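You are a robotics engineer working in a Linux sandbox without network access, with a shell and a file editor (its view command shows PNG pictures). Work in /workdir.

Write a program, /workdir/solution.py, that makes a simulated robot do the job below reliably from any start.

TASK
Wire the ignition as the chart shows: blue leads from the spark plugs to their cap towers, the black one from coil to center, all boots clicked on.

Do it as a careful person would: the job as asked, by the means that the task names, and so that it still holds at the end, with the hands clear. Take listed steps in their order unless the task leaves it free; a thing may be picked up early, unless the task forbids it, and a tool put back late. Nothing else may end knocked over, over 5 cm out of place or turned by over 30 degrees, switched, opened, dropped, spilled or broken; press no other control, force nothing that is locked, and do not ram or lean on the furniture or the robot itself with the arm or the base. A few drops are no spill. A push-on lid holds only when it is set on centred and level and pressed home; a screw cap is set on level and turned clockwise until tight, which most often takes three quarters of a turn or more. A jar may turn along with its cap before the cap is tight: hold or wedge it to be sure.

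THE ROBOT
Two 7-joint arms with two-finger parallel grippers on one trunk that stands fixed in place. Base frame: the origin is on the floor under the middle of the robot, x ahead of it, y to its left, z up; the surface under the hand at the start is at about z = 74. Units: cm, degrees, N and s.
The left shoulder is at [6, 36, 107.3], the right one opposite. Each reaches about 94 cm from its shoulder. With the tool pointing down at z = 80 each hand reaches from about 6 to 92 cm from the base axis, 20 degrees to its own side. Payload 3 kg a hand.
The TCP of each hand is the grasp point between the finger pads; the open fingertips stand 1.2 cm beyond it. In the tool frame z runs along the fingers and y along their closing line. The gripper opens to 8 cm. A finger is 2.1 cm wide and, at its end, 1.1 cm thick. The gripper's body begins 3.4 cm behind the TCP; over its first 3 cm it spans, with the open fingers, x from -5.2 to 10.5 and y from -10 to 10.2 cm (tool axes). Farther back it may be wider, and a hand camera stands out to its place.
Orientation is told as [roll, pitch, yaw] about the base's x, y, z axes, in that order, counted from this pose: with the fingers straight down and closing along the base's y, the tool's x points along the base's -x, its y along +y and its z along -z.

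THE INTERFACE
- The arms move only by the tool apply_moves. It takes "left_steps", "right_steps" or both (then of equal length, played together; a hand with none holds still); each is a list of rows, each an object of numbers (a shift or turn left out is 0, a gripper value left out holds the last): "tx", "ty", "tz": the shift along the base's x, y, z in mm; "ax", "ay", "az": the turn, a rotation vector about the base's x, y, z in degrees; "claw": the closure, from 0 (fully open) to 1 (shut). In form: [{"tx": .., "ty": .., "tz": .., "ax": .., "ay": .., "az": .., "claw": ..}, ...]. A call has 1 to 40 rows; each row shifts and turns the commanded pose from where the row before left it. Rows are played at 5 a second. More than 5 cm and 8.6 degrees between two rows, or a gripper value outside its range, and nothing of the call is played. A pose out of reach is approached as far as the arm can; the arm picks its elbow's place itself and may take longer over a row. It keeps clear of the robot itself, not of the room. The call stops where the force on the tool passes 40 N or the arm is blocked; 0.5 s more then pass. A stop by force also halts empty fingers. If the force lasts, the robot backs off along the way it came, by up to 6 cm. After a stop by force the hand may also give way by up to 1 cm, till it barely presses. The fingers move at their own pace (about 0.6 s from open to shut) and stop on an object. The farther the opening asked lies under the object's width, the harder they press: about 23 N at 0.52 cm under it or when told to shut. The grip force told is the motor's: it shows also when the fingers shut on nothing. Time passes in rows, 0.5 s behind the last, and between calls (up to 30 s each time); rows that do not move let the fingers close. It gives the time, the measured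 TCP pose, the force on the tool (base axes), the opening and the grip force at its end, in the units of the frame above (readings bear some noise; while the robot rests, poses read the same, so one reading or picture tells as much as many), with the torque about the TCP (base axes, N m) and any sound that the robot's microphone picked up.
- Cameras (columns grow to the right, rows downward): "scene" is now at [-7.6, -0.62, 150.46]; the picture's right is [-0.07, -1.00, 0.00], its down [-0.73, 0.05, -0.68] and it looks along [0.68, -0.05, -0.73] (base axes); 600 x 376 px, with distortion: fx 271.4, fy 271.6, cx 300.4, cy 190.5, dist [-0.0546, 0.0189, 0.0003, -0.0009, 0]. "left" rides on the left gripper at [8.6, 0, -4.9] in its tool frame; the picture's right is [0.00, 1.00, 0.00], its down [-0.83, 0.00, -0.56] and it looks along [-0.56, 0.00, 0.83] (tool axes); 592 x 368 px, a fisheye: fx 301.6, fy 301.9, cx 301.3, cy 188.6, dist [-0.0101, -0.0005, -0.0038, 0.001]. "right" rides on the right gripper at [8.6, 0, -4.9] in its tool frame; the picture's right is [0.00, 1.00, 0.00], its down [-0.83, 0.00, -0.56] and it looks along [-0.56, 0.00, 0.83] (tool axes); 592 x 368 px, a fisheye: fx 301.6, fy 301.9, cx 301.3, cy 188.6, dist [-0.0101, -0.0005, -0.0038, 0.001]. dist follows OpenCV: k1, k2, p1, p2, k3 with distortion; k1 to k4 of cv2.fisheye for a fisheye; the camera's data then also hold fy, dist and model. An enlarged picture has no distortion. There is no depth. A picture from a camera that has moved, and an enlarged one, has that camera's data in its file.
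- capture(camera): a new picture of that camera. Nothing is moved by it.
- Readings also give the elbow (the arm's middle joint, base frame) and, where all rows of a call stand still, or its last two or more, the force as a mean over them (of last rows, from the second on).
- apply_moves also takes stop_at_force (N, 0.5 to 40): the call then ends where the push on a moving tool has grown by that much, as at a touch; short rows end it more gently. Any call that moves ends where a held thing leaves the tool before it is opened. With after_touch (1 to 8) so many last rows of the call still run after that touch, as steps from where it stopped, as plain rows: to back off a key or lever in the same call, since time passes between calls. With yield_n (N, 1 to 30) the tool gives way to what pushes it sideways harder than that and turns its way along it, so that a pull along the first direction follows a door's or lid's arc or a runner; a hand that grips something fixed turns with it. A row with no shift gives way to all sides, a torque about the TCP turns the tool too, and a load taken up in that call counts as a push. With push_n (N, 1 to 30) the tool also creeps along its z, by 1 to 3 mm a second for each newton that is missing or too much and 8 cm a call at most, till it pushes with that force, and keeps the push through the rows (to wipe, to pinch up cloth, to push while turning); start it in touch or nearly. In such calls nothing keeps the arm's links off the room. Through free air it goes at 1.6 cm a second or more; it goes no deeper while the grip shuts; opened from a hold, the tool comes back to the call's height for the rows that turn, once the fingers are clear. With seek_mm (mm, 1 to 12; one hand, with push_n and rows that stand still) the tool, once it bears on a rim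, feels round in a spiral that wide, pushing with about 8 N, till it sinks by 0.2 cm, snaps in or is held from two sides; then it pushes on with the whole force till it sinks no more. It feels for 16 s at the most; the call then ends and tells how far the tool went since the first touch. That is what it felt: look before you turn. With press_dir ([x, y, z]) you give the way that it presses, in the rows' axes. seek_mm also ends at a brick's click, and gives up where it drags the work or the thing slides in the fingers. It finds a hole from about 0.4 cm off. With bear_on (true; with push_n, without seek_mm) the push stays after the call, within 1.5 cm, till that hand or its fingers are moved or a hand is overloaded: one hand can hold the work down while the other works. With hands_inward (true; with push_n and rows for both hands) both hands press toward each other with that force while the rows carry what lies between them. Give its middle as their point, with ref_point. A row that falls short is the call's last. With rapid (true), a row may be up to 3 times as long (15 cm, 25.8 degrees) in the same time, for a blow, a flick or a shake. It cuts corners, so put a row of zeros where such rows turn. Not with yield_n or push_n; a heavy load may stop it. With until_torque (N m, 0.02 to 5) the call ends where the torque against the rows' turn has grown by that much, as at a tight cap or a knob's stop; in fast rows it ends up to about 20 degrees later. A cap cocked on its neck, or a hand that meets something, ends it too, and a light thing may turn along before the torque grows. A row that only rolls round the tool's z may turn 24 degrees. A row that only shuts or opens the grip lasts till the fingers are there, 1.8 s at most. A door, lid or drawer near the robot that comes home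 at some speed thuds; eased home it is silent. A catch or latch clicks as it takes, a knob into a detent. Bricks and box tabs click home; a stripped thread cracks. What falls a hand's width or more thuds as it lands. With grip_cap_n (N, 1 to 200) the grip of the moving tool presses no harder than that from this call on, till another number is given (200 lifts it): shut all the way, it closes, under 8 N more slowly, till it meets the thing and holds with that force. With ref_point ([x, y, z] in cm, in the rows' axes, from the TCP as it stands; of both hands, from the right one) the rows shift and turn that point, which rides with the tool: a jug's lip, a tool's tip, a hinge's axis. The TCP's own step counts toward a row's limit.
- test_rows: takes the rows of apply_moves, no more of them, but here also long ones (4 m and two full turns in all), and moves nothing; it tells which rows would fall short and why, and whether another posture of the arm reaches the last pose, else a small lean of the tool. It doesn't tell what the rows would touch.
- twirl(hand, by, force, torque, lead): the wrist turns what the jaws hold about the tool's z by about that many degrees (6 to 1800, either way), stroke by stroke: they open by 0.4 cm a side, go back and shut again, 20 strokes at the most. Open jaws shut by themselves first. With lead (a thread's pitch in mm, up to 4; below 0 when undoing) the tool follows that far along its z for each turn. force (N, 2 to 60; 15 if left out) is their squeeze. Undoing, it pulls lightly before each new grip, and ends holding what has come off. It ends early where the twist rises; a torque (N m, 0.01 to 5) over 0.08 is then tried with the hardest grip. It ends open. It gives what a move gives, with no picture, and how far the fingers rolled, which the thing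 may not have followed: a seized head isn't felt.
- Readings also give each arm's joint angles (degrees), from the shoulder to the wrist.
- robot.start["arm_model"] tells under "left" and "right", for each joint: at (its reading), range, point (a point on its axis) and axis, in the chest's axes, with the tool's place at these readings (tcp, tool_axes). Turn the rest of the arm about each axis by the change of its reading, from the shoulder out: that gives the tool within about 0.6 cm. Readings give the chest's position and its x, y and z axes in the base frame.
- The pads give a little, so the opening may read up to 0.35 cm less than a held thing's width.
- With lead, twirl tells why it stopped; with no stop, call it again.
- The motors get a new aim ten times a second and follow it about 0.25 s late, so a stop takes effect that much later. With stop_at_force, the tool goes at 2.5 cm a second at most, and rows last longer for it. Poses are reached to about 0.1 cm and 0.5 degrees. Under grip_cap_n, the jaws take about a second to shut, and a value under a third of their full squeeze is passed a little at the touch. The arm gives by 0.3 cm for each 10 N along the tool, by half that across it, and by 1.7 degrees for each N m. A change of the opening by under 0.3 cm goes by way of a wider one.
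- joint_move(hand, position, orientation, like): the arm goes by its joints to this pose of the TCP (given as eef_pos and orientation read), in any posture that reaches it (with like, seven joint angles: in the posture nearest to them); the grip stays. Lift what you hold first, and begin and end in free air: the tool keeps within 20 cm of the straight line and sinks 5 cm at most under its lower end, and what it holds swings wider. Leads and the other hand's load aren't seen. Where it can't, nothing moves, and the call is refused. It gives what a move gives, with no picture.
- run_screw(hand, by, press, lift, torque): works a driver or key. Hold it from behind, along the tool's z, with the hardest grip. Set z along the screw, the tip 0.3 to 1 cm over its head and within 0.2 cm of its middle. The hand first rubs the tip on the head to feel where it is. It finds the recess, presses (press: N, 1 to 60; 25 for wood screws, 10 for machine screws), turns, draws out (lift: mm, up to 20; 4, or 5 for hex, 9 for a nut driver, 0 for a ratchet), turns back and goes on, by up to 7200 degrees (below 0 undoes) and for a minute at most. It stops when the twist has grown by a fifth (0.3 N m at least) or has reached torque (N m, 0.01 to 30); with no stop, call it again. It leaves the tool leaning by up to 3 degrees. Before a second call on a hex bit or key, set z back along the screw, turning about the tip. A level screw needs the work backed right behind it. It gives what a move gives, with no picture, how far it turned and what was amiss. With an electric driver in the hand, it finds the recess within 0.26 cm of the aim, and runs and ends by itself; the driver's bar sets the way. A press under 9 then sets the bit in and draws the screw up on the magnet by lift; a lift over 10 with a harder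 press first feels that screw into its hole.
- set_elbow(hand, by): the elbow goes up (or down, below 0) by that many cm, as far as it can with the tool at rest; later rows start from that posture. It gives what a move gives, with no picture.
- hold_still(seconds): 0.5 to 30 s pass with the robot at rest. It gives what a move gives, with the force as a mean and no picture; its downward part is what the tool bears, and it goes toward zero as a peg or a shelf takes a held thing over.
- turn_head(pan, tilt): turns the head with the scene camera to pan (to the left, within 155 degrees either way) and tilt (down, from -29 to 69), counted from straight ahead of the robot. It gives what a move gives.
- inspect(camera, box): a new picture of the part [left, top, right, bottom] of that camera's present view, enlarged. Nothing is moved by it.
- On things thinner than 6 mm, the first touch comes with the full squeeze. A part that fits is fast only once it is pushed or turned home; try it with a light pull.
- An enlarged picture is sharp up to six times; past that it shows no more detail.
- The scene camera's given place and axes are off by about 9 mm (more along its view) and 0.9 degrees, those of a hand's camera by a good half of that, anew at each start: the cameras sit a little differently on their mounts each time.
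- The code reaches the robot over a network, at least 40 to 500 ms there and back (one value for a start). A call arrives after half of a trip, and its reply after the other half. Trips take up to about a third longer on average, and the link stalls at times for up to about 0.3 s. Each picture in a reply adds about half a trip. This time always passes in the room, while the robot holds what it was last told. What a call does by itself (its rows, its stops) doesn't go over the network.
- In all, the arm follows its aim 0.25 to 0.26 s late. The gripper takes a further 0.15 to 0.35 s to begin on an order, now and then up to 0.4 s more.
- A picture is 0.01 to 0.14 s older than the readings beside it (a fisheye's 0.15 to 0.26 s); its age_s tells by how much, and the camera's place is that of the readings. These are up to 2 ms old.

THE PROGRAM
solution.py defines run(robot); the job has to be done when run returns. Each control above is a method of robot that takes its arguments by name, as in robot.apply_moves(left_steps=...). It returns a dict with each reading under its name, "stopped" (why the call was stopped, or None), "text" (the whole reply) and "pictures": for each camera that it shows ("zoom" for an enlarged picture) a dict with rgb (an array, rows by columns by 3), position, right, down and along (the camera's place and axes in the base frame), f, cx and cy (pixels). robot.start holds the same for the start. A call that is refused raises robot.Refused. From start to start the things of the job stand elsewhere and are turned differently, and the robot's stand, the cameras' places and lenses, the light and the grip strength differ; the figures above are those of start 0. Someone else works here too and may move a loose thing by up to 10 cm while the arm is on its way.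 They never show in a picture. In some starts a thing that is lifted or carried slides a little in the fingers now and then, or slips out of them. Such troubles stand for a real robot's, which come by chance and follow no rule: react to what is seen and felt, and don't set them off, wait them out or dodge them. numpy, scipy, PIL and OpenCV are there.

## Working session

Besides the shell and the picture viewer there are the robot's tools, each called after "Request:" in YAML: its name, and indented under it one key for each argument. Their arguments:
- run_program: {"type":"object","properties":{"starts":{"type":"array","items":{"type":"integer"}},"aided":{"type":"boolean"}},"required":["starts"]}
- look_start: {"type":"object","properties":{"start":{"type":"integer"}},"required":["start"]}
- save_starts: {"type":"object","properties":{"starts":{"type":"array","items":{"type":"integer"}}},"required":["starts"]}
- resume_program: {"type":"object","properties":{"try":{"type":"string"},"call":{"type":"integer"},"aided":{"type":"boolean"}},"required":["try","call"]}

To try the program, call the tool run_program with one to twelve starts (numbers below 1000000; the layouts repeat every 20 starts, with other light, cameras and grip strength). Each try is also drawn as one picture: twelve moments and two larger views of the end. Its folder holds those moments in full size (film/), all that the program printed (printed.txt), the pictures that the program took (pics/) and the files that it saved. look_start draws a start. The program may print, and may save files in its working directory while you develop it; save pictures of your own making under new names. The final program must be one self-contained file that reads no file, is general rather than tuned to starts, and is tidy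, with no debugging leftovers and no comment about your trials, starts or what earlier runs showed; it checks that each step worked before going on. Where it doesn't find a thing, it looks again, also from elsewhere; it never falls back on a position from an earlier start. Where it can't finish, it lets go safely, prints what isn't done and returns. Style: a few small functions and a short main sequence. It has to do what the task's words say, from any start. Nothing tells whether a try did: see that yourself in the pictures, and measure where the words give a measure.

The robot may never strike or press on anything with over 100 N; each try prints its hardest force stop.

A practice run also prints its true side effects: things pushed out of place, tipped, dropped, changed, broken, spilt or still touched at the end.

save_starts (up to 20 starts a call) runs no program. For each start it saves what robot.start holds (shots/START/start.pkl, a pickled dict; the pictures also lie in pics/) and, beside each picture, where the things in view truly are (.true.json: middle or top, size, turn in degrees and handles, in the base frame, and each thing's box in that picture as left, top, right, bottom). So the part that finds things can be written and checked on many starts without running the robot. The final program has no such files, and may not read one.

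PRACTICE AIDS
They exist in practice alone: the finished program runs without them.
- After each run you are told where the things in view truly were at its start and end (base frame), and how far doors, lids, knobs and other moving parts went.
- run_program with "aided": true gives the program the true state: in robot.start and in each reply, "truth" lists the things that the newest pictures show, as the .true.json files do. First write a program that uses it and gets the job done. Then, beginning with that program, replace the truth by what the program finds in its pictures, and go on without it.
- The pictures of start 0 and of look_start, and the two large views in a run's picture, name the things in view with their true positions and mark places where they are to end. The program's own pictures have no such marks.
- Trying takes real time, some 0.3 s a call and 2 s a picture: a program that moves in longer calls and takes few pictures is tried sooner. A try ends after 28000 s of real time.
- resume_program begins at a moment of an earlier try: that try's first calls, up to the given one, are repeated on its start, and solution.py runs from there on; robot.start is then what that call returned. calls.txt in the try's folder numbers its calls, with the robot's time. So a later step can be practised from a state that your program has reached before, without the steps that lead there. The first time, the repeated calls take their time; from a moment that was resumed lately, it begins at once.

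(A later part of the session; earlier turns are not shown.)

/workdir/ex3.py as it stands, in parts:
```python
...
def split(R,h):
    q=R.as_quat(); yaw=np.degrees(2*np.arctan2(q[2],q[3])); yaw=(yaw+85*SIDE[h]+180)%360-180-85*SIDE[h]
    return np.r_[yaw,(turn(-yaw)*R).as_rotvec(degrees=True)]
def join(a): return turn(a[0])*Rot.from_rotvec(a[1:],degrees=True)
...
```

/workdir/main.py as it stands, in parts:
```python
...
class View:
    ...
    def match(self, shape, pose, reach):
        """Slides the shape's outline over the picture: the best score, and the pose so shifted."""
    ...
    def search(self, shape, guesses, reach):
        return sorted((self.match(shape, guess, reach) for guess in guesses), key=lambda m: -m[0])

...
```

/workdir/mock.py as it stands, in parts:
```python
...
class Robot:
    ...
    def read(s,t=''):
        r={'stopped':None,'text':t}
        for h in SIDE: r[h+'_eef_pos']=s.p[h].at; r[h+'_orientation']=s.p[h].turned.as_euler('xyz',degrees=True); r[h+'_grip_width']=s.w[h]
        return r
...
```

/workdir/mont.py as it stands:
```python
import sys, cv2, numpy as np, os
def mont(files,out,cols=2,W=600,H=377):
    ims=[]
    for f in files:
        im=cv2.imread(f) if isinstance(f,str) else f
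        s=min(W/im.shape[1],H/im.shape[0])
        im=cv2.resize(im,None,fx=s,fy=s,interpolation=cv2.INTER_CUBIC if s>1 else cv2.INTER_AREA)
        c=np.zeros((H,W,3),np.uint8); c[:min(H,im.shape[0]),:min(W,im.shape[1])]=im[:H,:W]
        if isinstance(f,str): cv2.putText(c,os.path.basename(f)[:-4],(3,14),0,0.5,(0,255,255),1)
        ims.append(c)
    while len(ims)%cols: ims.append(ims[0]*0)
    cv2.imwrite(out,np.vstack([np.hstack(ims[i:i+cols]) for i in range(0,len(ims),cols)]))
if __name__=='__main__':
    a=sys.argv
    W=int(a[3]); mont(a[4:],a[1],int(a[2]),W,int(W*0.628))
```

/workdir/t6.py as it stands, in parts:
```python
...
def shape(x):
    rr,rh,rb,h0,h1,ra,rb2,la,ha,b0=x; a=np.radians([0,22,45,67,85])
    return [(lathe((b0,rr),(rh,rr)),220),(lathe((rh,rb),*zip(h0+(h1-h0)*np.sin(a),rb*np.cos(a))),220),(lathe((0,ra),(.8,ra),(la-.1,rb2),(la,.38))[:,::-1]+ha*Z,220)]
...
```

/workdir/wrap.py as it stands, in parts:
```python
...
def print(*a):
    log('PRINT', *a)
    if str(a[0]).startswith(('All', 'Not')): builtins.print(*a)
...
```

```bash
cd /workdir; python3 ev.py 021; python3 - <<'E'
import glob,re,collections
c=collections.Counter()
for f in glob.glob('runs/021_start*/out.txt'):
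    for l in open(f):
        if l[0]=='#':
            who=l.split()[2]
            for m in re.finditer(r"\], ([\d.]+), (-?\d+)\)",l):
                w,g=float(m[1]),int(m[2])
                if who.split('<')[0] in('hang','spread','fit','click_on','untwist','draw_up') and .25<w<2.3: c[g//3*3]+=1
print(sorted(c.items()))
E
```

```text
12: || 3 F:spread9 lostR#97 || 6 F:lift11 lostL#166 || 5 F:lift15 lostL#254 regrip#296 || 2 F:lift9 lostL#373 || 1 F:fit23 lostR#492 || 4 noloose#560x3 guard#595 noloose#598x2 LAY#635 regrip#672 F:fit17 lostR#707 "lead 4: the boot does not click on"#767 || le F:lift20 lostR#852 regrip#889 nofree#904 "coil lead: the boot does not click on"#956x2 regrip#1041 "coil lead: the boot does not click on"#1098 LAY#1111 regrip#1151 "All seven leads are clicked on."#1215
13: || 3 F:lift19 lostL#84 regrip#121 || 6 F:lift5 lostL#198 regrip#235 || 5 F:lift20 lostL#312 regrip#349 short#356x19 "Not done: lead 5, lead 2, lead 1, lead 4, coil lead"#432
14: || 3 F:lift8 lostL#84 regrip#121 || 6 F:lift10 lostL#198 || 5 F:lift16 lostL#286 regrip#327 || 2 F:lift28 lostL#404 || 1 F:lift21 lostR#492 regrip#529 "lead 1: the boot does not click on"#597 moved#628 "lead 1: the boot does not click on"#695 nofree#718 LAY#728 nofree#753x3 LAY#783 noboot#793 nofree#823x4 LAY#863 regrip#903 "lead 1: the boot does not click on"#975 || 4 noloose#1046x3 LAY#1088 F:lift13 lostL#1113 noloose#1116x2 nocable#1142 noloose#1142x2 nocable#1168 noloose#1168x2 nocable#1194 noloose#1194x2 nocable#1220 noloose#1220x2 nocable#1246 noloose#1246 "Stopped: lead 4 cannot be fitted"#1246 "Not done: lead 4, coil lead"#1246
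15: || 3 F:lift21 lostL#84 || 6 F:lift25 lostL#172 regrip#209 || 5 F:lift29 lostL#290 regrip#327 || 2 F:lift31 lostL#404 regrip#441 || 1 F:lift29 lostR#518 regrip#555 || 4 F:lift18 lostR#633 || le F:lift23 lostR#721 room#732x2 LAY#775 noloose#777x3 LAY#818 regrip#858x2 moved#903 "coil lead: the boot does not click on"#966 "All seven leads are clicked on."#1050
16: || 3 F:lift28 lostL#84 noboot#95x2 guard#135 regrip#172 || 6 F:fit23 lostL#280 || 5 F:lift4 lostL#358 regrip#395 || 2 F:fit115 lostL#492 || 1 F:spread6 lostR#574 || 4 F:fit112 lostL#663 lostR#668 noloose#671x3 nocable#703 noloose#703x2 nocable#729 noloose#729x2 nocable#755 noloose#755x2 nocable#781 noloose#781x2 nocable#807 noloose#807x2 "Stopped: lead 4 cannot be fitted"#807 "Not done: lead 4, coil lead"#807
17: || 3 F:lift23 lostL#84 room#95 noboot#109 guard#135 noboot#146x2 misscable#184 moved#200 || 6 room#276 F:lift6 lostL#305 room#316 LAY#345 regrip#381 || 5 F:lift25 lostL#458 || 2 regrip#558 F:fit27 "lead 2: practice drop"#604 || 1 F:lift23 lostR#693 regrip#730 || 4 F:lift11 lostR#808 || le F:lift11 lostR#896 regrip#933 "All seven leads are clicked on."#1006
18: || 3 F:fit29 lostR#115 || 6 F:lift12 lostL#197 regrip#234 || 5 lostL#309 F:spread3 lostR#348 regrip#366 || 2 F:lift14 lostL#443 || 1 F:lift25 lostR#532 regrip#569 || 4 F:lift9 lostR#646 regrip#683 || le F:lift21 lostR#760 room#771x2 nocable#805 room#813x2 nocable#847 room#855x2 nocable#889 room#897x2 nocable#931 room#939x2 nocable#973 room#981x2 nocable#1015 room#1023 "Stopped: coil lead cannot be fitted"#1023 "Not done: coil lead"#1029
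19: || 3 F:lift31 lostL#84 regrip#121 || 6 F:lift12 lostL#198 || 5 F:lift13 lostL#286 regrip#324 || 2 F:lift28 lostL#401 regrip#438 || 1 F:lift18 lostR#515 regrip#552 || 4 F:lift3 lostR#630 regrip#667 || le F:lift25 lostR#744 regrip#781 "All seven leads are clicked on."#853
20: || 3 F:lift4 lostL#84 regrip#121 || 6 F:lift18 lostL#198 regrip#235 || 5 F:lift18 lostL#312 || 2 F:spread5 lostR#413 || 1 F:fit29 lostR#513 "lead 1: the boot does not click on"#586 || 4 F:spread9 lostR#705 || le F:lift8 lostR#774 "All seven leads are clicked on."#849
21: || 3 F:lift25 lostL#84 || 6 F:lift24 lostL#172 regrip#209 || 5 F:fit14 "lead 5: practice drop"#306 || 2 F:lift5 lostL#380 regrip#417 || 1 F:lift31 lostR#494 noboot#505 regrip#545x2 || 4 F:lift25 lostR#648 regrip#685 || le F:lift22 lostL#762 regrip#807 moved#826x3 regrip#875 "All seven leads are clicked on."#939
[(21, 131), (24, 174), (27, 372), (30, 15), (33, 238), (36, 17), (39, 504), (42, 9)]
```

```bash
cd /workdir && cat > sh.sh <<'E'
#!/bin/bash
awk -v a=$3 -v b=$4 '/^#/{n=substr($1,2)+0} n>=a && n<=b' runs/$1_start$2/out.txt | grep -v -E "^#[0-9]+ [0-9.]+ (release|park)" | sed -e "s/[(),']//g" | cut -c1-${5:-260}
E
chmod +x sh.sh; ./sh.sh 021 13 312 362; echo; ./sh.sh 021 14 492 800
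```

```text
#312 611.6 hang<catch l [63.61 29.46 121.14] [0 -1 -7] [0 0 0] 0.0 30
PRINT lead 5: the left hand lost its boot
#323 627.1 pick l [76.16 30.61 89.04] [0 0 0] [0 -1 0] 2.7 0
   FIT 326 pick left score 0.61 [78.11 30.37 74.73] [-89. -12. 178.] ERR [-0.16  0.04 -0.  ] true yaw 179.0 tilt 92 9.0s
#327 639.5 pick l [75.97 30.48 88.94] [0 0 -2] [0 1 -1] 2.7 0
#328 641.2 seize<pick l [76.03 30.43 79.52] [0 0 -2] [0 0 0] 2.7 0
   FIT 331 seize<pick left score 0.58 [78.13 30.37 74.74] [-90. -15. 177.] vs guess [-0.02 -0.02  0.  ] [-1.8  0.9 -3.3] ERR [-0.19 -0.05 -0.01] true yaw 179.0 tilt 92 3.3s
#332 646.6 seize<pick l [76.04 30.4 78.22] [0 0 -3] [0 0 1] 2.7 0
#333 648.7 seize<pick l [75.96 30.53 75.39] [0 0 -3] [0 0 0] 2.7 0
#334 650.5 seize<pick l [75.96 30.53 75.37] [0 0 -3] [1 0 -1] 0.96 39
#335 652.6 draw_up<pick l [75.92 30.52 78.35] [0 0 -3] [0 1 0] 0.96 40
#336 659.5 hang<catch l [61.76 24.05 134.1] [0 -15 0] [0 0 0] 0.99 38
#338 667.4 catch r [52.2 14.66 104.19] [-179 -79 -91] [0 -1 1] 5.66 0
   FIT 341 untwist<catch right score 0.59 [ 53.65  25.09 105.16] [  1. -86.  86.] vs guess [-0.91 -1.35 -1.01] [-2.2  7.8 -0.1] ERR [ 0.53  0.03 -0.49] true yaw -1.0 tilt 90 12.7s
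#342 677.1 seize<catch r [53.54 21.68 104.81] [179 -87 -91] [0 0 0] 5.66 0
   FIT 345 seize<catch right score 0.58 [ 53.61  24.89 104.97] [ 90. -89.  -4.] vs guess [-0.21  0.04  0.19] [-1.2 -3.8 -1.1] ERR [ 0.37  0.05 -0.19] true yaw -9.0 tilt 90 3.1s
#346 682.6 seize<catch r [53.49 22.63 104.7] [167 -83 -81] [-1 0 0] 5.66 0
#347 684.6 seize<catch r [53.61 25.36 104.87] [171 -83 -85] [0 0 0] 5.66 0
#348 686.7 seize<catch r [53.62 25.35 104.88] [172 -83 -86] [0 0 0] 1.76 39
#349 691.2 spread<catch l [59.99 16.07 104.18] [0 -15 85] [0 0 -1] 0.99 39 r [59.94 -8.09 102.12] [0 -6 90] [0 0 0] 1.75 39 left hand out of reach approached as far as the arm can: row 14 row 14: the arm would meet the other arm; short by 1.6 cm and 4.0 degree
   FIT 352 check_grip<catch left score 0.28 [ 60.17  18.22 104.19] [-92.   3. -95.] vs guess [ 0.11 -0.08 -0.02] [-0.9  0.6  3.2] ERR [-0.01 -0.08  0.02] true yaw -94.0 tilt 91 8.0s
PRINT lead 5: the left hand needs a better grip
#355 700.5 lift<hang<catch l [59.98 16.07 104.16] [0 -15 85] [-1 0 0] 0.99 39 r [59.93 -8.08 102.1] [0 -6 90] [0 0 0] 1.75 40
#356 702.6 spread<hang<catch l [59.9 14.54 107.15] [0 -15 86] [0 1 0] 0.99 39 r [59.85 -10.01 106.55] [0 -7 90] [0 0 0] 1.75 39 left hand out of reach approached as far as the arm can: row 2 row 2: the arm would meet the other arm; short by 1.3 cm and 0.0 degr
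PRINT lead 5: a hand fell short of its aim
#359 706.1 lift<hang<catch l [59.9 14.55 107.15] [0 -15 86] [0 0 0] 0.99 39 r [59.85 -10.01 106.55] [0 -7 90] [0 0 -1] 1.75 40
#360 707.5 spread<hang<catch l [60.01 12.44 111.37] [0 -15 87] [0 1 -2] 0.99 39 r [59.92 -11.98 111.13] [0 -7 90] [0 0 0] 1.75 39 left hand out of reach approached as far as the arm can: row 2 row 2: the arm would meet the other arm; short by 0.3 cm and 0.0 de
PRINT lead 5: a hand fell short of its aim

#492 894.6 hang<catch r [63.08 -41.44 122.63] [0 -1 16] [0 -1 0] 0.01 32
PRINT lead 1: the right hand lost its boot
#503 907.3 pick r [63.48 -44.78 88.8] [0 0 0] [0 0 0] 2.71 0
   FIT 506 pick right score 0.59 [ 65.37 -44.92  74.89] [ 94.   7. 141.] ERR [ 0.02 -0.01  0.07] true yaw 142.0 tilt 92 15.5s
#507 921.7 pick r [63.78 -43.44 89.13] [0 0 140] [0 0 -1] 2.71 0
#508 923.2 seize<pick r [63.98 -43.52 79.44] [0 0 140] [0 0 0] 2.71 0
   FIT 511 seize<pick right score 0.62 [ 65.29 -44.83  74.91] [ 91.   2. 140.] vs guess [0.11 0.03 0.02] [-3.3  0.   4.7] ERR [0.13 0.   0.09] true yaw 142.0 tilt 92 2.7s
#512 927.7 seize<pick r [63.51 -43.36 78.22] [0 0 141] [-1 0 0] 2.71 0
#513 929.6 seize<pick r [63.35 -43.45 75.39] [0 0 140] [0 0 0] 2.71 0
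#514 931.4 seize<pick r [63.35 -43.44 75.41] [0 0 140] [0 0 0] 0.89 41
#515 933.4 draw_up<pick r [63.26 -43.37 78.35] [0 0 140] [0 0 -1] 0.89 41
#516 939.8 hang<catch r [61.52 -34.32 134.6] [0 -2 -180] [0 -1 0] 0.89 41
#518 947.7 catch l [52.5 -24.67 104.05] [179 -79 92] [0 0 0] 5.67 0
   FIT 521 untwist<catch left score 0.59 [ 51.98 -34.95 107.17] [-91. -86.   3.] vs guess [ 1.1  -0.32 -0.96] [2.4 3.9 3.7] ERR [ 0.46 -0.09 -0.44] true yaw 63.0 tilt 94 5.5s
#522 956.5 seize<catch l [51.68 -31.58 106.78] [-150 -82 62] [-1 0 -1] 5.67 0
   FIT 525 seize<catch left score 0.57 [ 52.15 -34.85 107.02] [-82. -85.  -7.] vs guess [-0.13  0.18  0.09] [-0.7  0.8  0.8] ERR [ 0.32  0.09 -0.35] true yaw 65.0 tilt 94 1.9s
#526 960.9 seize<catch l [52.14 -32.48 106.63] [-144 -82 56] [0 0 -1] 5.67 0
#527 962.8 seize<catch l [52.05 -35.35 107.06] [-145 -82 56] [0 0 0] 5.67 0
#528 964.6 seize<catch l [52.05 -35.35 107.09] [-145 -82 57] [0 0 0] 1.74 41
#529 968.2 spread<catch l [60.04 -1.81 101.85] [0 -7 -90] [0 0 0] 1.74 41 r [59.95 -25.49 103.1] [0 -2 90] [0 0 0] 0.89 41
   FIT 532 check_grip<catch right score 0.56 [ 59.84 -27.92 102.48] [90.  2. 89.] vs guess [-0.07 -0.07 -0.29] [-1.  -1.2 -1.8] ERR [ 0.2  -0.04 -0.06] true yaw 90.0 tilt 91 4.7s
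PRINT lead 1: the right hand needs a better grip
#535 975.9 lift<hang<catch l [60.03 -1.87 101.82] [0 -7 -90] [0 -1 -1] 1.74 41 r [59.93 -25.54 103.08] [0 -2 90] [0 0 1] 0.89 41
#536 978.7 spread<hang<catch l [59.46 7.77 124.96] [0 -7 -90] [0 -1 0] 1.74 41 r [59.85 -15.46 125.63] [0 -4 91] [1 0 0] 0.89 40
#542 990.3 hang<catch l [58.12 30.01 133.32] [0 -7 -90] [0 -1 0] 1.74 41
#544 997.9 catch r [57.93 8.87 103.97] [180 -79 -90] [0 -1 0] 5.6 0
   FIT 547 untwist<catch right score 0.57 [ 58.09  18.67 106.7 ] [-38. -87. 126.] vs guess [ 0.67 -0.08 -0.42] [-1.9  6.3  1.8] ERR [ 0.58 -0.   -0.47] true yaw -172.0 tilt 90 8.2s
#548 1006.3 seize<catch r [58.09 15.25 106.29] [-159 -85 -113] [0 -1 0] 5.6 0
   FIT 551 seize<catch right score 0.56 [ 58.06  18.46 106.59] [-137.  -87. -135.] vs guess [-0.12  0.02  0.21] [-0.1 -4.2 -0. ] ERR [ 0.51  0.02 -0.25] true yaw -171.0 tilt 90 4.2s
#552 1011.2 seize<catch r [57.99 16.23 106.16] [-170 -81 -102] [0 0 0] 5.6 0
#553 1013.1 seize<catch r [57.93 19.01 106.61] [-167 -81 -105] [0 0 -1] 5.6 0
#554 1015.0 seize<catch r [57.88 18.98 106.64] [-167 -81 -105] [0 0 0] 1.72 41
#555 1019.4 spread<catch l [59.71 17.7 101.93] [0 -7 -90] [0 1 -1] 1.74 41 r [59.69 -8.12 101.96] [0 -7 90] [0 0 0] 1.72 40
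   FIT 558 check_grip<catch right score 0.58 [ 59.67  -8.48 102.74] [-1.  5. 91.] vs guess [-0.35  0.16  0.23] [-0.4  5.1  0.9] ERR [0.14 0.02 0.01] true yaw 89.0 tilt 2 4.2s
   FIT 561 check_grip<catch left score 0.54 [ 59.75  17.95 102.54] [ -0.   2. -90.] vs guess [-0.22 -0.08  0.11] [-0.6  2.1  0.5] ERR [ 0.13  0.04 -0.07] true yaw -91.0 tilt 6 3.0s
#562 1034.3 fit l [55.45 6.56 87.41] [0 -7 28] [1 0 0] 1.74 41 r [74.4 -12.13 97.06] [0 -12 134] [0 0 -1] 1.72 41
#563 1035.3 click_on<fit l [55.54 6.46 87.31] [0 -7 28] [0 -1 0] 1.74 41
   FIT 566 check_grip<click_on<fit left score 0.53 [55.29  6.35 87.9 ] [-1.  2. 29.] vs guess [-0.24 -0.1   0.09] [-0.5  2.1  1.2] ERR [ 0.14  0.06 -0.12] true yaw 27.0 tilt 5 5.1s
#567 1041.8 click_on<fit l [55.55 6.48 84.78] [0 -7 28] [0 0 -1] 1.74 41
#568 1044.5 click_on<fit l [55.75 6.64 82.23] [0 -7 28] [2 2 2] 1.74 41 heard: snap
#573 1055.5 fit r [65.18 -2.09 92.07] [0 -12 104] [0 0 1] 1.72 41
#574 1056.5 click_on<fit r [64.98 -2.1 92.02] [0 -12 104] [-1 -1 0] 1.72 41
   FIT 577 check_grip<click_on<fit right score 0.57 [65.01 -2.33 92.77] [ -0.   0. 104.] vs guess [ 0.16 -0.04 -0.02] [-0.   0.5 -0.8] ERR [ 0.28  0.06 -0.13] true yaw 103.0 tilt 4 2.4s
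#578 1062.0 click_on<fit r [65.07 -2.04 89.69] [0 -12 104] [0 1 0] 1.72 41
#579 1064.5 click_on<fit r [65.07 -2.11 88.01] [0 -11 104] [-1 -2 3] 1.72 41
#580 1081.7 click_on<fit r [64.99 -2.09 87.9] [-1 -10 104] [9 5 6] 1.72 41 the right tool went since the first touch: [-0.08 0.02 -0.09]
#581 1083.1 click_on<fit r [64.48 -2.21 89.51] [-1 -10 104] [0 1 1] 1.72 41
#582 1084.5 click_on<fit r [65.23 -2.14 92.16] [0 -12 104] [0 0 0] 1.72 41
   FIT 585 check_grip<click_on<fit right score 0.57 [65.21 -2.38 92.92] [ -0.   1. 104.] vs guess [ 0.16  0.01 -0.01] [ 0.   0.7 -1.2] ERR [ 0.21  0.08 -0.08] true yaw 104.0 tilt 3 2.0s
#586 1089.7 click_on<fit r [65.09 -2.17 89.41] [0 -12 104] [0 0 0] 1.72 41
#587 1092.1 click_on<fit r [65.07 -2.13 88.05] [0 -12 104] [0 2 2] 1.72 41
#588 1097.6 click_on<fit r [65.04 -2.11 87.98] [-1 -11 104] [-1 0 2] 1.72 40 the right tool went since the first touch: [-0.04 0.02 -0.02] stopped in row 5 right hand: it sank and bears again or is held from two sides; the commanded pose is now the measured on
#589 1099.0 click_on<fit r [65.01 -2.01 89.92] [-1 -11 104] [-1 0 0] 1.72 41
#590 1100.0 click_on<fit r [65.0 -2.15 92.04] [0 -12 104] [1 0 0] 1.72 41
   FIT 593 check_grip<click_on<fit right score 0.57 [65.   -2.26 92.8 ] [ -0.  -0. 104.] vs guess [ 0.29 -0.03 -0.02] [ 0.1  0.2 -0.9] ERR [ 0.25  0.09 -0.1 ] true yaw 104.0 tilt 4 2.1s
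#594 1105.5 click_on<fit r [65.15 -2.1 89.76] [0 -12 104] [0 0 0] 1.72 41
#595 1108.0 click_on<fit r [65.05 -2.13 87.99] [0 -11 104] [-3 -1 3] 1.72 41
#596 1113.6 click_on<fit r [65.0 -2.14 87.96] [-2 -11 104] [-1 0 2] 1.72 41 the right tool went since the first touch: [-0.05 -0.01 0.01] stopped in row 5 right hand: it sank and bears again or is held from two sides; the commanded pose is now the measured one
#597 1115.0 click_on<fit r [65.03 -2.06 89.87] [-1 -11 104] [1 0 1] 1.72 41
PRINT lead 1: the boot does not click on
#599 1117.8 lift<unplug r [64.68 -1.97 97.03] [-1 -11 104] [0 1 0] 1.72 41
#600 1119.8 unplug r [74.67 -12.32 97.2] [0 -12 134] [0 1 0] 1.72 41
#602 1123.5 unplug l [55.36 6.77 98.84] [0 -7 28] [0 0 0] 2.72 0
#603 1125.3 seize<unplug l [54.72 6.19 86.73] [0 -7 28] [0 0 0] 2.72 0
   FIT 606 seize<unplug left score 0.51 [55.56  6.62 82.8 ] [-1.  2. 26.] vs guess [ 0.17  0.04 -0.23] [-1.3  1.8 -2.2] ERR [ 0.23  0.28 -0.1 ] true yaw 5.0 tilt 4 1.6s
#607 1129.9 seize<unplug l [55.38 6.29 85.06] [-1 -5 26] [0 0 0] 2.72 0
#608 1131.8 seize<unplug l [55.78 6.51 82.27] [-1 -5 26] [0 0 0] 2.72 0
#609 1133.2 seize<unplug l [55.7 6.61 82.25] [-1 -6 26] [1 2 0] 1.86 41
#610 1134.8 unplug l [55.81 6.59 85.3] [-1 -6 26] [1 0 0] 1.86 41 heard: pop
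#611 1137.2 lift<hang<catch l [55.72 6.6 96.97] [-1 -5 26] [0 0 0] 1.86 41 r [74.63 -12.42 97.14] [0 -12 134] [0 -1 0] 1.72 41
#612 1140.9 spread<hang<catch l [59.93 7.78 124.26] [0 -7 -90] [0 0 -1] 1.87 41 r [59.96 -17.59 124.21] [0 -12 89] [-1 0 0] 1.72 41
#618 1151.7 hang<catch l [57.68 29.88 133.56] [0 -7 -90] [-1 0 -1] 1.87 41
#620 1159.3 catch r [57.89 8.79 104.08] [-179 -79 -91] [0 0 0] 5.61 0
   FIT 623 untwist<catch right score 0.57 [ 50.16  21.89 111.26] [-160.  -65. -131.] vs guess [ 5.    7.82 -3.96] [-19.6 -17.5  13.3] ERR [ 1.18  0.97 -1.6 ] true yaw -126.0 tilt 117 5.5s
#624 1168.4 untwist<catch l [62.43 28.28 128.34] [0 -7 -71] [0 0 0] 1.87 41
   FIT 627 untwist<catch right score 0.47 [ 58.45  21.14 109.57] [-76. -87. 159.] vs guess [ 3.36 -0.47 -3.1 ] [-6.8  4.9  3.1]  6.7s
#628 1177.8 seize<catch r [57.96 17.85 109.29] [-154 -83 -122] [0 0 0] 5.61 0
   FIT 631 seize<catch right score 0.26 [ 58.85  20.89 108.64] [-16. -79. 102.] vs guess [-0.96 -0.38  0.19] [3.  9.5 0.4]  1.4s
PRINT lead 1: the boot is not where it was
#636 1191.6 hang<catch l [57.75 29.84 133.53] [0 -7 -90] [1 0 -2] 1.84 42
#638 1198.8 catch r [57.94 8.98 104.15] [180 -79 -90] [-1 0 -1] 5.61 0
   FIT 641 untwist<catch right score 0.57 [ 50.37  21.63 111.04] [-161.  -67. -130.] vs guess [ 4.8   7.61 -3.68] [-20.5 -16.4  12.2] ERR [ 1.1   0.83 -1.42] true yaw -125.0 tilt 117 6.8s
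#642 1208.4 untwist<catch l [62.07 28.52 128.5] [0 -7 -69] [0 0 -1] 1.84 41
   FIT 645 untwist<catch right score 0.54 [ 57.94  18.74 105.82] [-164.  -65. -106.] vs guess [-0.21  0.04 -0.43] [  0.7 -20.3   6.9] ERR [ 0.64  0.13 -1.62] true yaw -103.0 tilt 118 6.2s
#646 1217.2 seize<catch r [57.88 15.51 103.98] [-167 -58 -102] [-1 0 0] 5.61 0
   FIT 649 seize<catch right score 0.58 [ 58.72  17.41 105.04] [-164.  -62. -102.] vs guess [-0.25 -0.71  1.56] [ 3.5 -2.8 -1. ] ERR [ 0.45 -0.04 -0.16] true yaw -104.0 tilt 118 2.7s
#650 1222.3 seize<catch r [59.16 15.7 103.74] [-167 -56 -98] [-1 0 0] 5.61 0
#651 1224.1 seize<catch r [58.66 17.87 105.19] [-167 -55 -98] [0 -1 0] 5.61 0
#652 1226.1 seize<catch r [58.66 17.85 105.18] [-167 -55 -98] [0 1 0] 1.69 42
#653 1229.9 spread<catch l [59.74 17.91 102.02] [0 -7 -90] [-1 0 1] 1.84 41 r [60.07 -7.85 102.11] [0 -7 90] [-1 1 1] 1.74 41
   FIT 656 check_grip<catch left score 0.50 [ 59.82  18.03 102.62] [ -2.   2. -89.] vs guess [ 0.04 -0.11  0.07] [-1.6  1.4  0.4] ERR [ 0.15  0.2  -0.09] true yaw -108.0 tilt 4 5.4s
   FIT 659 check_grip<catch right score 0.56 [ 60.    -7.98 102.73] [-1.  5. 90.] vs guess [-0.22  0.11  0.16] [-0.7  4.7  0.1] ERR [ 0.15  0.09 -0.11] true yaw 91.0 tilt 2 2.7s
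#660 1244.3 fit l [55.93 6.39 87.35] [0 -7 27] [-1 0 0] 1.84 41 r [74.51 -12.9 97.26] [0 -7 135] [0 0 0] 1.74 41
#661 1245.3 click_on<fit l [55.5 6.49 87.21] [0 -7 28] [0 0 1] 1.84 40
   FIT 664 check_grip<click_on<fit left score 0.47 [55.42  6.48 87.79] [-1.  2. 28.] vs guess [ 0.09 -0.15  0.06] [-1.5  1.5 -0.1] ERR [ 0.19  0.28 -0.11] true yaw 9.0 tilt 4 4.9s
#665 1251.3 click_on<fit l [55.63 6.44 84.86] [0 -7 28] [0 -1 0] 1.84 41
#666 1254.0 click_on<fit l [55.69 6.61 82.21] [0 -7 28] [0 3 2] 1.84 41 heard: snap
#671 1264.1 fit r [65.38 -2.64 92.54] [0 -7 105] [-1 1 0] 1.74 41
#672 1265.1 click_on<fit r [65.07 -2.55 92.39] [0 -8 105] [0 0 1] 1.74 41
   FIT 675 check_grip<click_on<fit right score 0.53 [65.07 -2.71 93.01] [  0.   5. 106.] vs guess [-0.23  0.07  0.14] [-0.   5.1  1.1] ERR [ 0.21  0.03 -0.12] true yaw 106.0 tilt 2 1.9s
#676 1270.3 click_on<fit r [64.9 -2.5 89.93] [0 -7 105] [-2 0 0] 1.74 41
#677 1273.0 click_on<fit r [65.03 -2.16 88.07] [-1 -7 105] [0 0 3] 1.74 41
#678 1278.3 click_on<fit r [64.98 -2.14 88.0] [-3 -7 105] [0 0 4] 1.74 41 the right tool went since the first touch: [-0.06 0.0 -0.03] stopped in row 5 right hand: it sank and bears again or is held from two sides; the commanded pose is now the measured one
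#679 1279.7 click_on<fit r [65.06 -2.1 89.94] [-3 -7 105] [0 1 0] 1.74 41
#680 1280.7 click_on<fit r [65.28 -2.76 92.52] [0 -7 105] [0 0 0] 1.74 41
   FIT 683 check_grip<click_on<fit right score 0.53 [65.28 -2.85 93.18] [ -0.   5. 107.] vs guess [-0.16  0.05  0.18] [-0.4  4.9  1.8] ERR [ 0.27 -0.01 -0.15] true yaw 106.0 tilt 1 2.3s
#684 1286.5 click_on<fit r [64.94 -2.64 89.79] [0 -8 105] [0 0 0] 1.74 41
#685 1289.2 click_on<fit r [65.05 -2.16 88.07] [-1 -7 105] [-1 1 2] 1.74 41
#686 1294.6 click_on<fit r [64.97 -2.18 88.0] [-3 -7 105] [-1 0 3] 1.74 41 the right tool went since the first touch: [-0.05 0.01 -0.01] stopped in row 5 right hand: it sank and bears again or is held from two sides; the commanded pose is now the measured one
#687 1296.0 click_on<fit r [65.01 -2.15 90.09] [-2 -7 105] [0 1 0] 1.74 41
#688 1297.0 click_on<fit r [65.13 -2.44 92.45] [0 -7 105] [0 0 0] 1.74 41
   FIT 691 check_grip<click_on<fit right score 0.52 [65.12 -2.45 93.08] [ -1.   3. 106.] vs guess [-0.08  0.04  0.15] [-0.8  3.6  1. ] ERR [ 0.4   0.01 -0.13] true yaw 106.0 tilt 2 2.8s
#692 1303.3 click_on<fit r [64.9 -2.78 89.83] [0 -7 105] [0 0 0] 1.74 41
#693 1305.1 click_on<fit r [64.97 -2.65 89.2] [0 -7 105] [-2 -1 3] 1.74 41
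#694 1308.8 click_on<fit r [65.06 -2.13 88.02] [0 -7 106] [-1 -1 3] 1.74 41 the right tool went since the first touch: [0.06 0.51 -1.17] stopped in row 5 right hand: it sank and bears again or is held from two sides; the commanded pose is now the measured one
#695 1310.2 click_on<fit r [64.98 -2.07 90.09] [0 -7 106] [0 1 -1] 1.74 41
PRINT lead 1: the boot does not click on
#697 1313.0 lift<unplug r [65.28 -2.19 96.85] [0 -7 105] [0 0 1] 1.74 41
#698 1314.9 unplug r [74.17 -12.43 97.34] [0 -7 135] [-1 1 1] 1.74 41
#700 1318.7 unplug l [55.5 6.56 99.09] [0 -7 28] [0 1 -1] 2.74 0
#701 1320.5 seize<unplug l [55.12 6.3 86.34] [0 -7 28] [0 0 0] 2.74 0
   FIT 704 seize<unplug left score 0.51 [55.61  6.6  82.73] [-1.  1. 25.] vs guess [ 0.21  0.   -0.3 ] [-1.4  0.8 -3.4] ERR [ 0.19  0.28 -0.17] true yaw 2.0 tilt 4 1.7s
#705 1325.3 seize<unplug l [55.32 6.54 85.07] [-2 -6 25] [0 0 1] 2.74 0
#706 1327.2 seize<unplug l [55.48 6.56 82.12] [-1 -6 25] [0 1 0] 2.74 0
#707 1328.8 seize<unplug l [55.5 6.53 82.12] [-1 -6 25] [1 -2 1] 1.85 41
#708 1330.4 unplug l [55.43 6.56 85.13] [-1 -6 25] [0 1 0] 1.85 41 heard: pop
#709 1332.8 lift<hang<catch l [55.51 6.58 97.16] [-1 -6 25] [0 0 -1] 1.85 41 r [74.19 -12.49 97.41] [0 -7 135] [0 1 0] 1.74 41
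#710 1336.4 spread<hang<catch l [60.04 8.02 124.26] [0 -7 -90] [0 0 -1] 1.85 41 r [60.16 -18.32 124.46] [0 -8 90] [0 0 0] 1.74 41
#716 1347.3 hang<catch l [57.89 30.18 133.46] [0 -7 -91] [0 -1 0] 1.84 40
#718 1354.8 catch r [57.96 8.87 104.16] [-178 -79 -92] [0 0 -1] 5.6 0
   FIT 721 untwist<catch right score 0.36 [ 50.44  20.37 108.75] [-143.  -68. -180.] vs guess [ 2.6   7.54 -2.27] [-51.9  -6.7  22.3] ERR [-1.27 -0.65  1.29] true yaw -129.0 tilt 120 5.7s
PRINT lead 1: the free boot is not to be seen
#726 1386.7 lay_out l [64.93 41.86 100.18] [0 0 0] [0 1 -1] 1.84 40
#727 1397.6 lay_out l [79.01 41.82 78.9] [0 0 0] [0 1 1] 1.84 41
#738 1413.9 pick l [83.23 46.5 88.93] [0 0 0] [0 0 -1] 2.73 0
   FIT 741 pick left score 0.62 [85.2  47.35 75.34] [-83.  13. -86.] ERR [-0.04  0.   -0.05] true yaw -84.0 tilt 81 9.1s
#742 1427.6 pick l [85.53 45.05 89.14] [0 0 -86] [0 0 0] 2.73 0
#743 1429.3 seize<pick l [85.48 45.33 79.53] [0 0 -86] [0 0 1] 2.73 0
   FIT 746 seize<pick left score 0.63 [85.18 47.4  75.38] [-81.  14. -83.] vs guess [-0.05 -0.03 -0.01] [ 1.9 -2.5  0.9] ERR [-0.05  0.01 -0.03] true yaw -84.0 tilt 81 1.8s
#747 1434.0 seize<pick l [85.45 45.31 78.14] [0 0 -83] [0 0 0] 2.73 0
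#748 1435.8 seize<pick l [85.18 45.13 75.46] [0 0 -83] [0 0 1] 2.73 0
#749 1437.4 seize<pick l [85.26 45.11 75.38] [0 0 -83] [0 1 1] 0.92 41
#750 1439.4 draw_up<pick l [85.24 45.21 78.24] [0 0 -83] [-1 -1 -1] 0.92 41
#751 1446.4 hang<catch l [62.39 25.68 133.96] [0 -13 -166] [0 1 0] 0.91 41 left hand out of reach approached as far as the arm can: row 30 row 30: the arm is stretched; short by 1.2 cm and 5.0 degrees
#753 1453.7 catch r [52.33 13.5 104.04] [-180 -79 -90] [0 0 0] 5.6 0
   FIT 756 untwist<catch right score 0.37 [ 52.04  22.82 108.18] [179. -82. -11.] vs guess [2.19 0.33 0.09] [78.3 -3.2 -8.3]  4.7s
PRINT lead 1: the free boot is not to be seen
#761 1470.8 hang<catch l [61.9 25.28 134.18] [0 -13 -168] [0 -1 0] 0.93 41 left hand out of reach approached as far as the arm can: row 1 row 1: the arm is stretched; short by 0.7 cm and 3.0 degrees
#763 1478.1 catch r [52.43 13.71 104.07] [178 -79 -88] [1 0 0] 5.6 0
   FIT 766 untwist<catch right score 0.38 [ 51.84  24.47 109.93] [-148.  -77.  -52.] vs guess [ 3.82  0.54 -1.68] [ 69.7 -10.5  -3.1] ERR [-1.18  1.53  0.41] true yaw -81.0 tilt 122 4.2s
PRINT lead 1: the free boot is not to be seen
#771 1494.5 hang<catch l [61.84 25.19 134.17] [0 -13 -169] [0 0 0] 0.92 41 left hand out of reach approached as far as the arm can: row 1 row 1: the arm is stretched; short by 0.5 cm and 2.0 degrees
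#773 1501.6 catch r [52.26 13.69 104.07] [-180 -79 -90] [-1 -1 0] 5.6 0
   FIT 776 untwist<catch right score 0.39 [ 51.86  24.82 110.24] [-138.  -80.  -54.] vs guess [ 4.11  0.51 -2.05] [77.7 -7.4 -2.2] ERR [-1.02  1.26  0.03] true yaw -81.0 tilt 122 13.0s
PRINT lead 1: the free boot is not to be seen
#781 1534.3 lay_out l [62.97 42.12 103.48] [0 0 0] [0 0 0] 0.92 41
#782 1546.8 lay_out l [79.31 42.01 79.0] [0 0 0] [0 0 0] 0.92 41
#793 1562.2 pick l [74.06 44.71 89.03] [0 0 0] [0 0 0] 2.75 0
   FIT 796 pick left score 0.38 [74.69 44.99 76.37] [  -6.   -2. -162.] ERR [-0.   -0.04 -0.52] true yaw 2.0 tilt 163 10.2s
PRINT lead 1: what lies there is no blue boot
```

```bash
cd /workdir && python3 - <<'E'
import glob,re,collections
for f in sorted(glob.glob('runs/0[12][01789]_start*/out.txt')):
    if not re.search('0(17|20|21)_',f): continue
    L=open(f).read().split('\n'); o=[]; lead=''
    for i,l in enumerate(L):
        if l.startswith('LEAD'): lead=l.split()[2][:2]
        if 'check_grip<click_on' in l and l.startswith('   FIT'):
            seq=[]
            for m in L[i+1:i+5]:
                if not re.match(r'#\d+ \S+ click_on<fit ',m): break
                seq.append(m)
            r=''
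            for m in seq[1:]:
                z=re.search(r"\[([\d.]+), (-?[\d.]+), ([\d.]+)\], \[.*?\], \[(-?\d+), (-?\d+), (-?\d+)\]",m)
                if 'snap' in m: r+='S%s'%z[6]; break
                r+='(%s)'%z[3]
            else: r+='X'+seq[0].split()[0] if seq else '?'
            o.append(lead+':'+r if not re.fullmatch(r'S-?\d+',r) else r[1:])
    print(f[5:16],' '.join(o))
E
```

```text
017_start0/ 3:(84.48)S0 3:(89.86)S0 6:(84.65)S1 6:(89.82)S18 5:(84.45)S0 5:(89.81)S0 2:(84.49)S3 2:(89.85)S-1 1:(84.68)S1 1:(89.7)S0 4:(84.67)S0 4:(89.82)S1 le:(91.64)S16 le:(91.56)S1 le:(90.5)S0
017_start3/ 3:(84.75)S1 3:(89.84)S0 6:(84.77)S2 6:(89.82)S1 5:(84.74)S0 5:(89.97)S1 2:(84.65)S0 2:(89.68)S1 1:(84.62)S0 1:(89.86)S0 4:(84.65)S1 4:(89.66)S1 le:(91.7)S16 le:(91.37)S2 le:(90.55)S0
017_start7/ 3:(84.68)S1 3:(89.85)S18 6:(84.65)S1 6:(89.91)S0 5:(84.66)S2 5:(89.86)S1 2:(84.69)S1 2:(89.77)S3 1:(84.84)S2 1:(89.75)S1 4:(84.8)S2 4:(89.79)S2 le:(91.6)S0 le:(90.46)S2
020_start0/ 3:(82.21)S1 16 1 18 2 1 17 2 18 0 18
020_start1/ 2 1 1 2 0 1 3
020_start10 1 2 0 1 3 14 1 1 0 1
020_start2/ 0 0 1 0 1 0 1 0 1 1 1 1 4:(81.96)(81.92)(83.9)X#1081 4:(81.93)(81.93)(83.78)X#1089 4:(81.91)(81.87)(83.84)X#1097 15 1 1 3
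020_start3/ 1 3 1 0 2 1 0 1 1 -1 1 0 1 1 le:(89.21)S1 2
020_start4/ 17 0 0 2 1 1 1 17 0 1:(88.12)S2 0 1
020_start5/ 1 2 2 1 0 1 0 0 18 2 1:(88.19)S1 1 4:(89.82)(88.08)(90.05)X#717 4:(88.11)(87.88)(89.87)X#725 4:(87.99)S0 12 0
020_start6/ 18 18 1 16 2 19
020_start8/ 0 3 0 1
020_start9/ 1 18 1 0 0 2 1 1 18 2 0 1 4:(87.46)S2 17 3
021_start12 1 4 0 2 1 2 0 1 1 1 1:(88.13)(88.02)(89.98)X#546 1:(88.02)S2 2 4:(89.77)(88.63)(90.45)X#748 4:(89.11)(88.08)(89.91)X#756 4:(88.73)(88.2)(90.17)X#764 0 2 le:(89.85)(88.29)(90.25)X#937 le:(89.8)(88.3)(90.3)X#945 le:(88.39)(88.29)(90.25)X#953 le:(89.93)(88.37)(90.36)X#999 le:(89.84)(88.31)(90.21)X#1007 le:(89.81)(88.33)(90.3)X#1015 le:(90.46)(88.56)(90.48)X#1079 le:(90.44)(88.52)(90.54)X#1087 le:(88.57)(88.57)(90.54)X#1095 15 4
021_start13 0 1 1 2
021_start14 15 4 1 17 2 3 -1 1 2 1:(88.01)(87.9)(89.51)X#578 1:(88.05)(87.98)(89.92)X#586 1:(87.99)(87.96)(89.87)X#594 2 1:(88.07)(88.0)(89.94)X#676 1:(88.07)(88.0)(90.09)X#684 1:(89.2)(88.02)(90.09)X#692 1 1:(87.89)(87.8)(89.73)X#956 1:(87.85)(87.79)(89.56)X#964 1:(87.84)(87.71)(89.82)X#972 0 1:(88.44)(88.39)(90.27)X#1032 1:(88.41)S1
021_start15 1 1 0 0 1 0 1 18 1 1:(88.02)S2 1 0 1 le:(88.3)(88.18)(90.14)X#947 le:(88.27)(88.18)(90.17)X#955 le:(88.25)(88.15)(90.2)X#963 16 2
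021_start16 0 2 1 1 17 0 1 0 1 1 0
021_start17 2 1 2 18 5:(83.18)S1 0 1 0 1 -5 1:(87.64)S0 -3 0 15 le:(88.19)(88.11)(90.05)X#982 le:(87.9)S2
021_start18 1 1 2 2 1 1 1 2:(82.8)S1 3 1 1 2 1
021_start19 1 2 0 0 1 0 0 18 2 1:(88.17)S2 1 1 2 0
021_start20 2 2 2 0 0 16 2 0 2 2 1:(87.99)(87.95)(89.82)X#567 1:(87.95)(87.93)(89.81)X#575 1:(87.94)(87.91)(89.86)X#583 1 1:(87.77)(87.68)(89.6)X#647 1:(87.75)(87.7)(89.67)X#655 1:(87.7)S1 2 16 1 2
021_start21 1 0 1 2 1 18 -8 0 1 16 1 1 17 2
```

```bash
cd /workdir && python3 mont.py m.jpg 3 520 runs/021_start14/fit_577.jpg runs/021_start14/fit_675.jpg runs/021_start20/fit_566.jpg runs/021_start12/fit_936.jpg runs/021_start15/fit_946.jpg runs/021_start12/fit_747.jpg; ls runs/021_start14/pics | sed -n '1,12p'; ls runs/021_start14/pics | wc -l; ls runs/021_start14/pics | grep -E "^0?57"
```

```text
000_left.json
000_left.png
000_right.json
000_right.png
000_scene.json
000_scene.png
010_scene.json
010_scene.png
011_zoom.json
011_zoom.png
013_scene.json
013_scene.png
786
573_left.json
573_left.png
574_zoom.json
574_zoom.png
```

View /workdir/m.jpg

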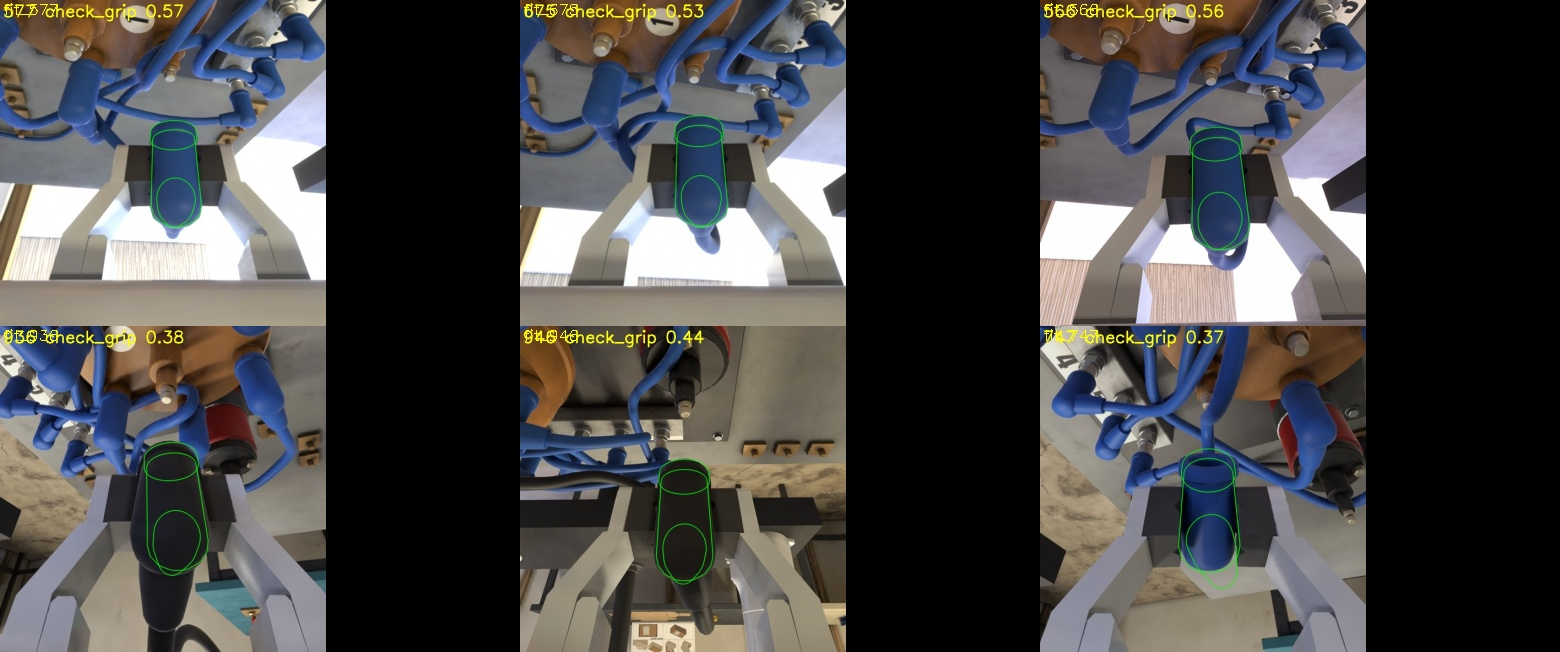

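```bash
cd /workdir && python3 - <<'E'
import cv2,numpy as np,glob,re
def crop(f): 
    im=cv2.imread(f); h,w=im.shape[:2]; return cv2.resize(im[:int(h*.5),int(w*.1):],(690,385),interpolation=cv2.INTER_CUBIC)
fs=['runs/021_start14/fit_577.jpg','runs/021_start20/fit_566.jpg','runs/021_start12/fit_545.jpg']
# successful tower-1 views for comparison
for d in ('017_start0','017_start7','021_start21'):
    L=open('runs/%s/out.txt'%d).read().split('LEAD lead 1')[1].split('LEAD')[0]
    n=re.findall(r'FIT (\d+) check_grip<click_on',L)[-1]; fs.append('runs/%s/fit_%03d.jpg'%(d,int(n)))
print(fs)
ims=[crop(f) for f in fs]
cv2.imwrite('m.jpg',np.vstack([np.hstack([ims[i],ims[i+3]]) for i in range(3)]))
E
```

```text
['runs/021_start14/fit_577.jpg', 'runs/021_start20/fit_566.jpg', 'runs/021_start12/fit_545.jpg', 'runs/017_start0/fit_363.jpg', 'runs/017_start7/fit_366.jpg', 'runs/021_start21/fit_619.jpg']
```

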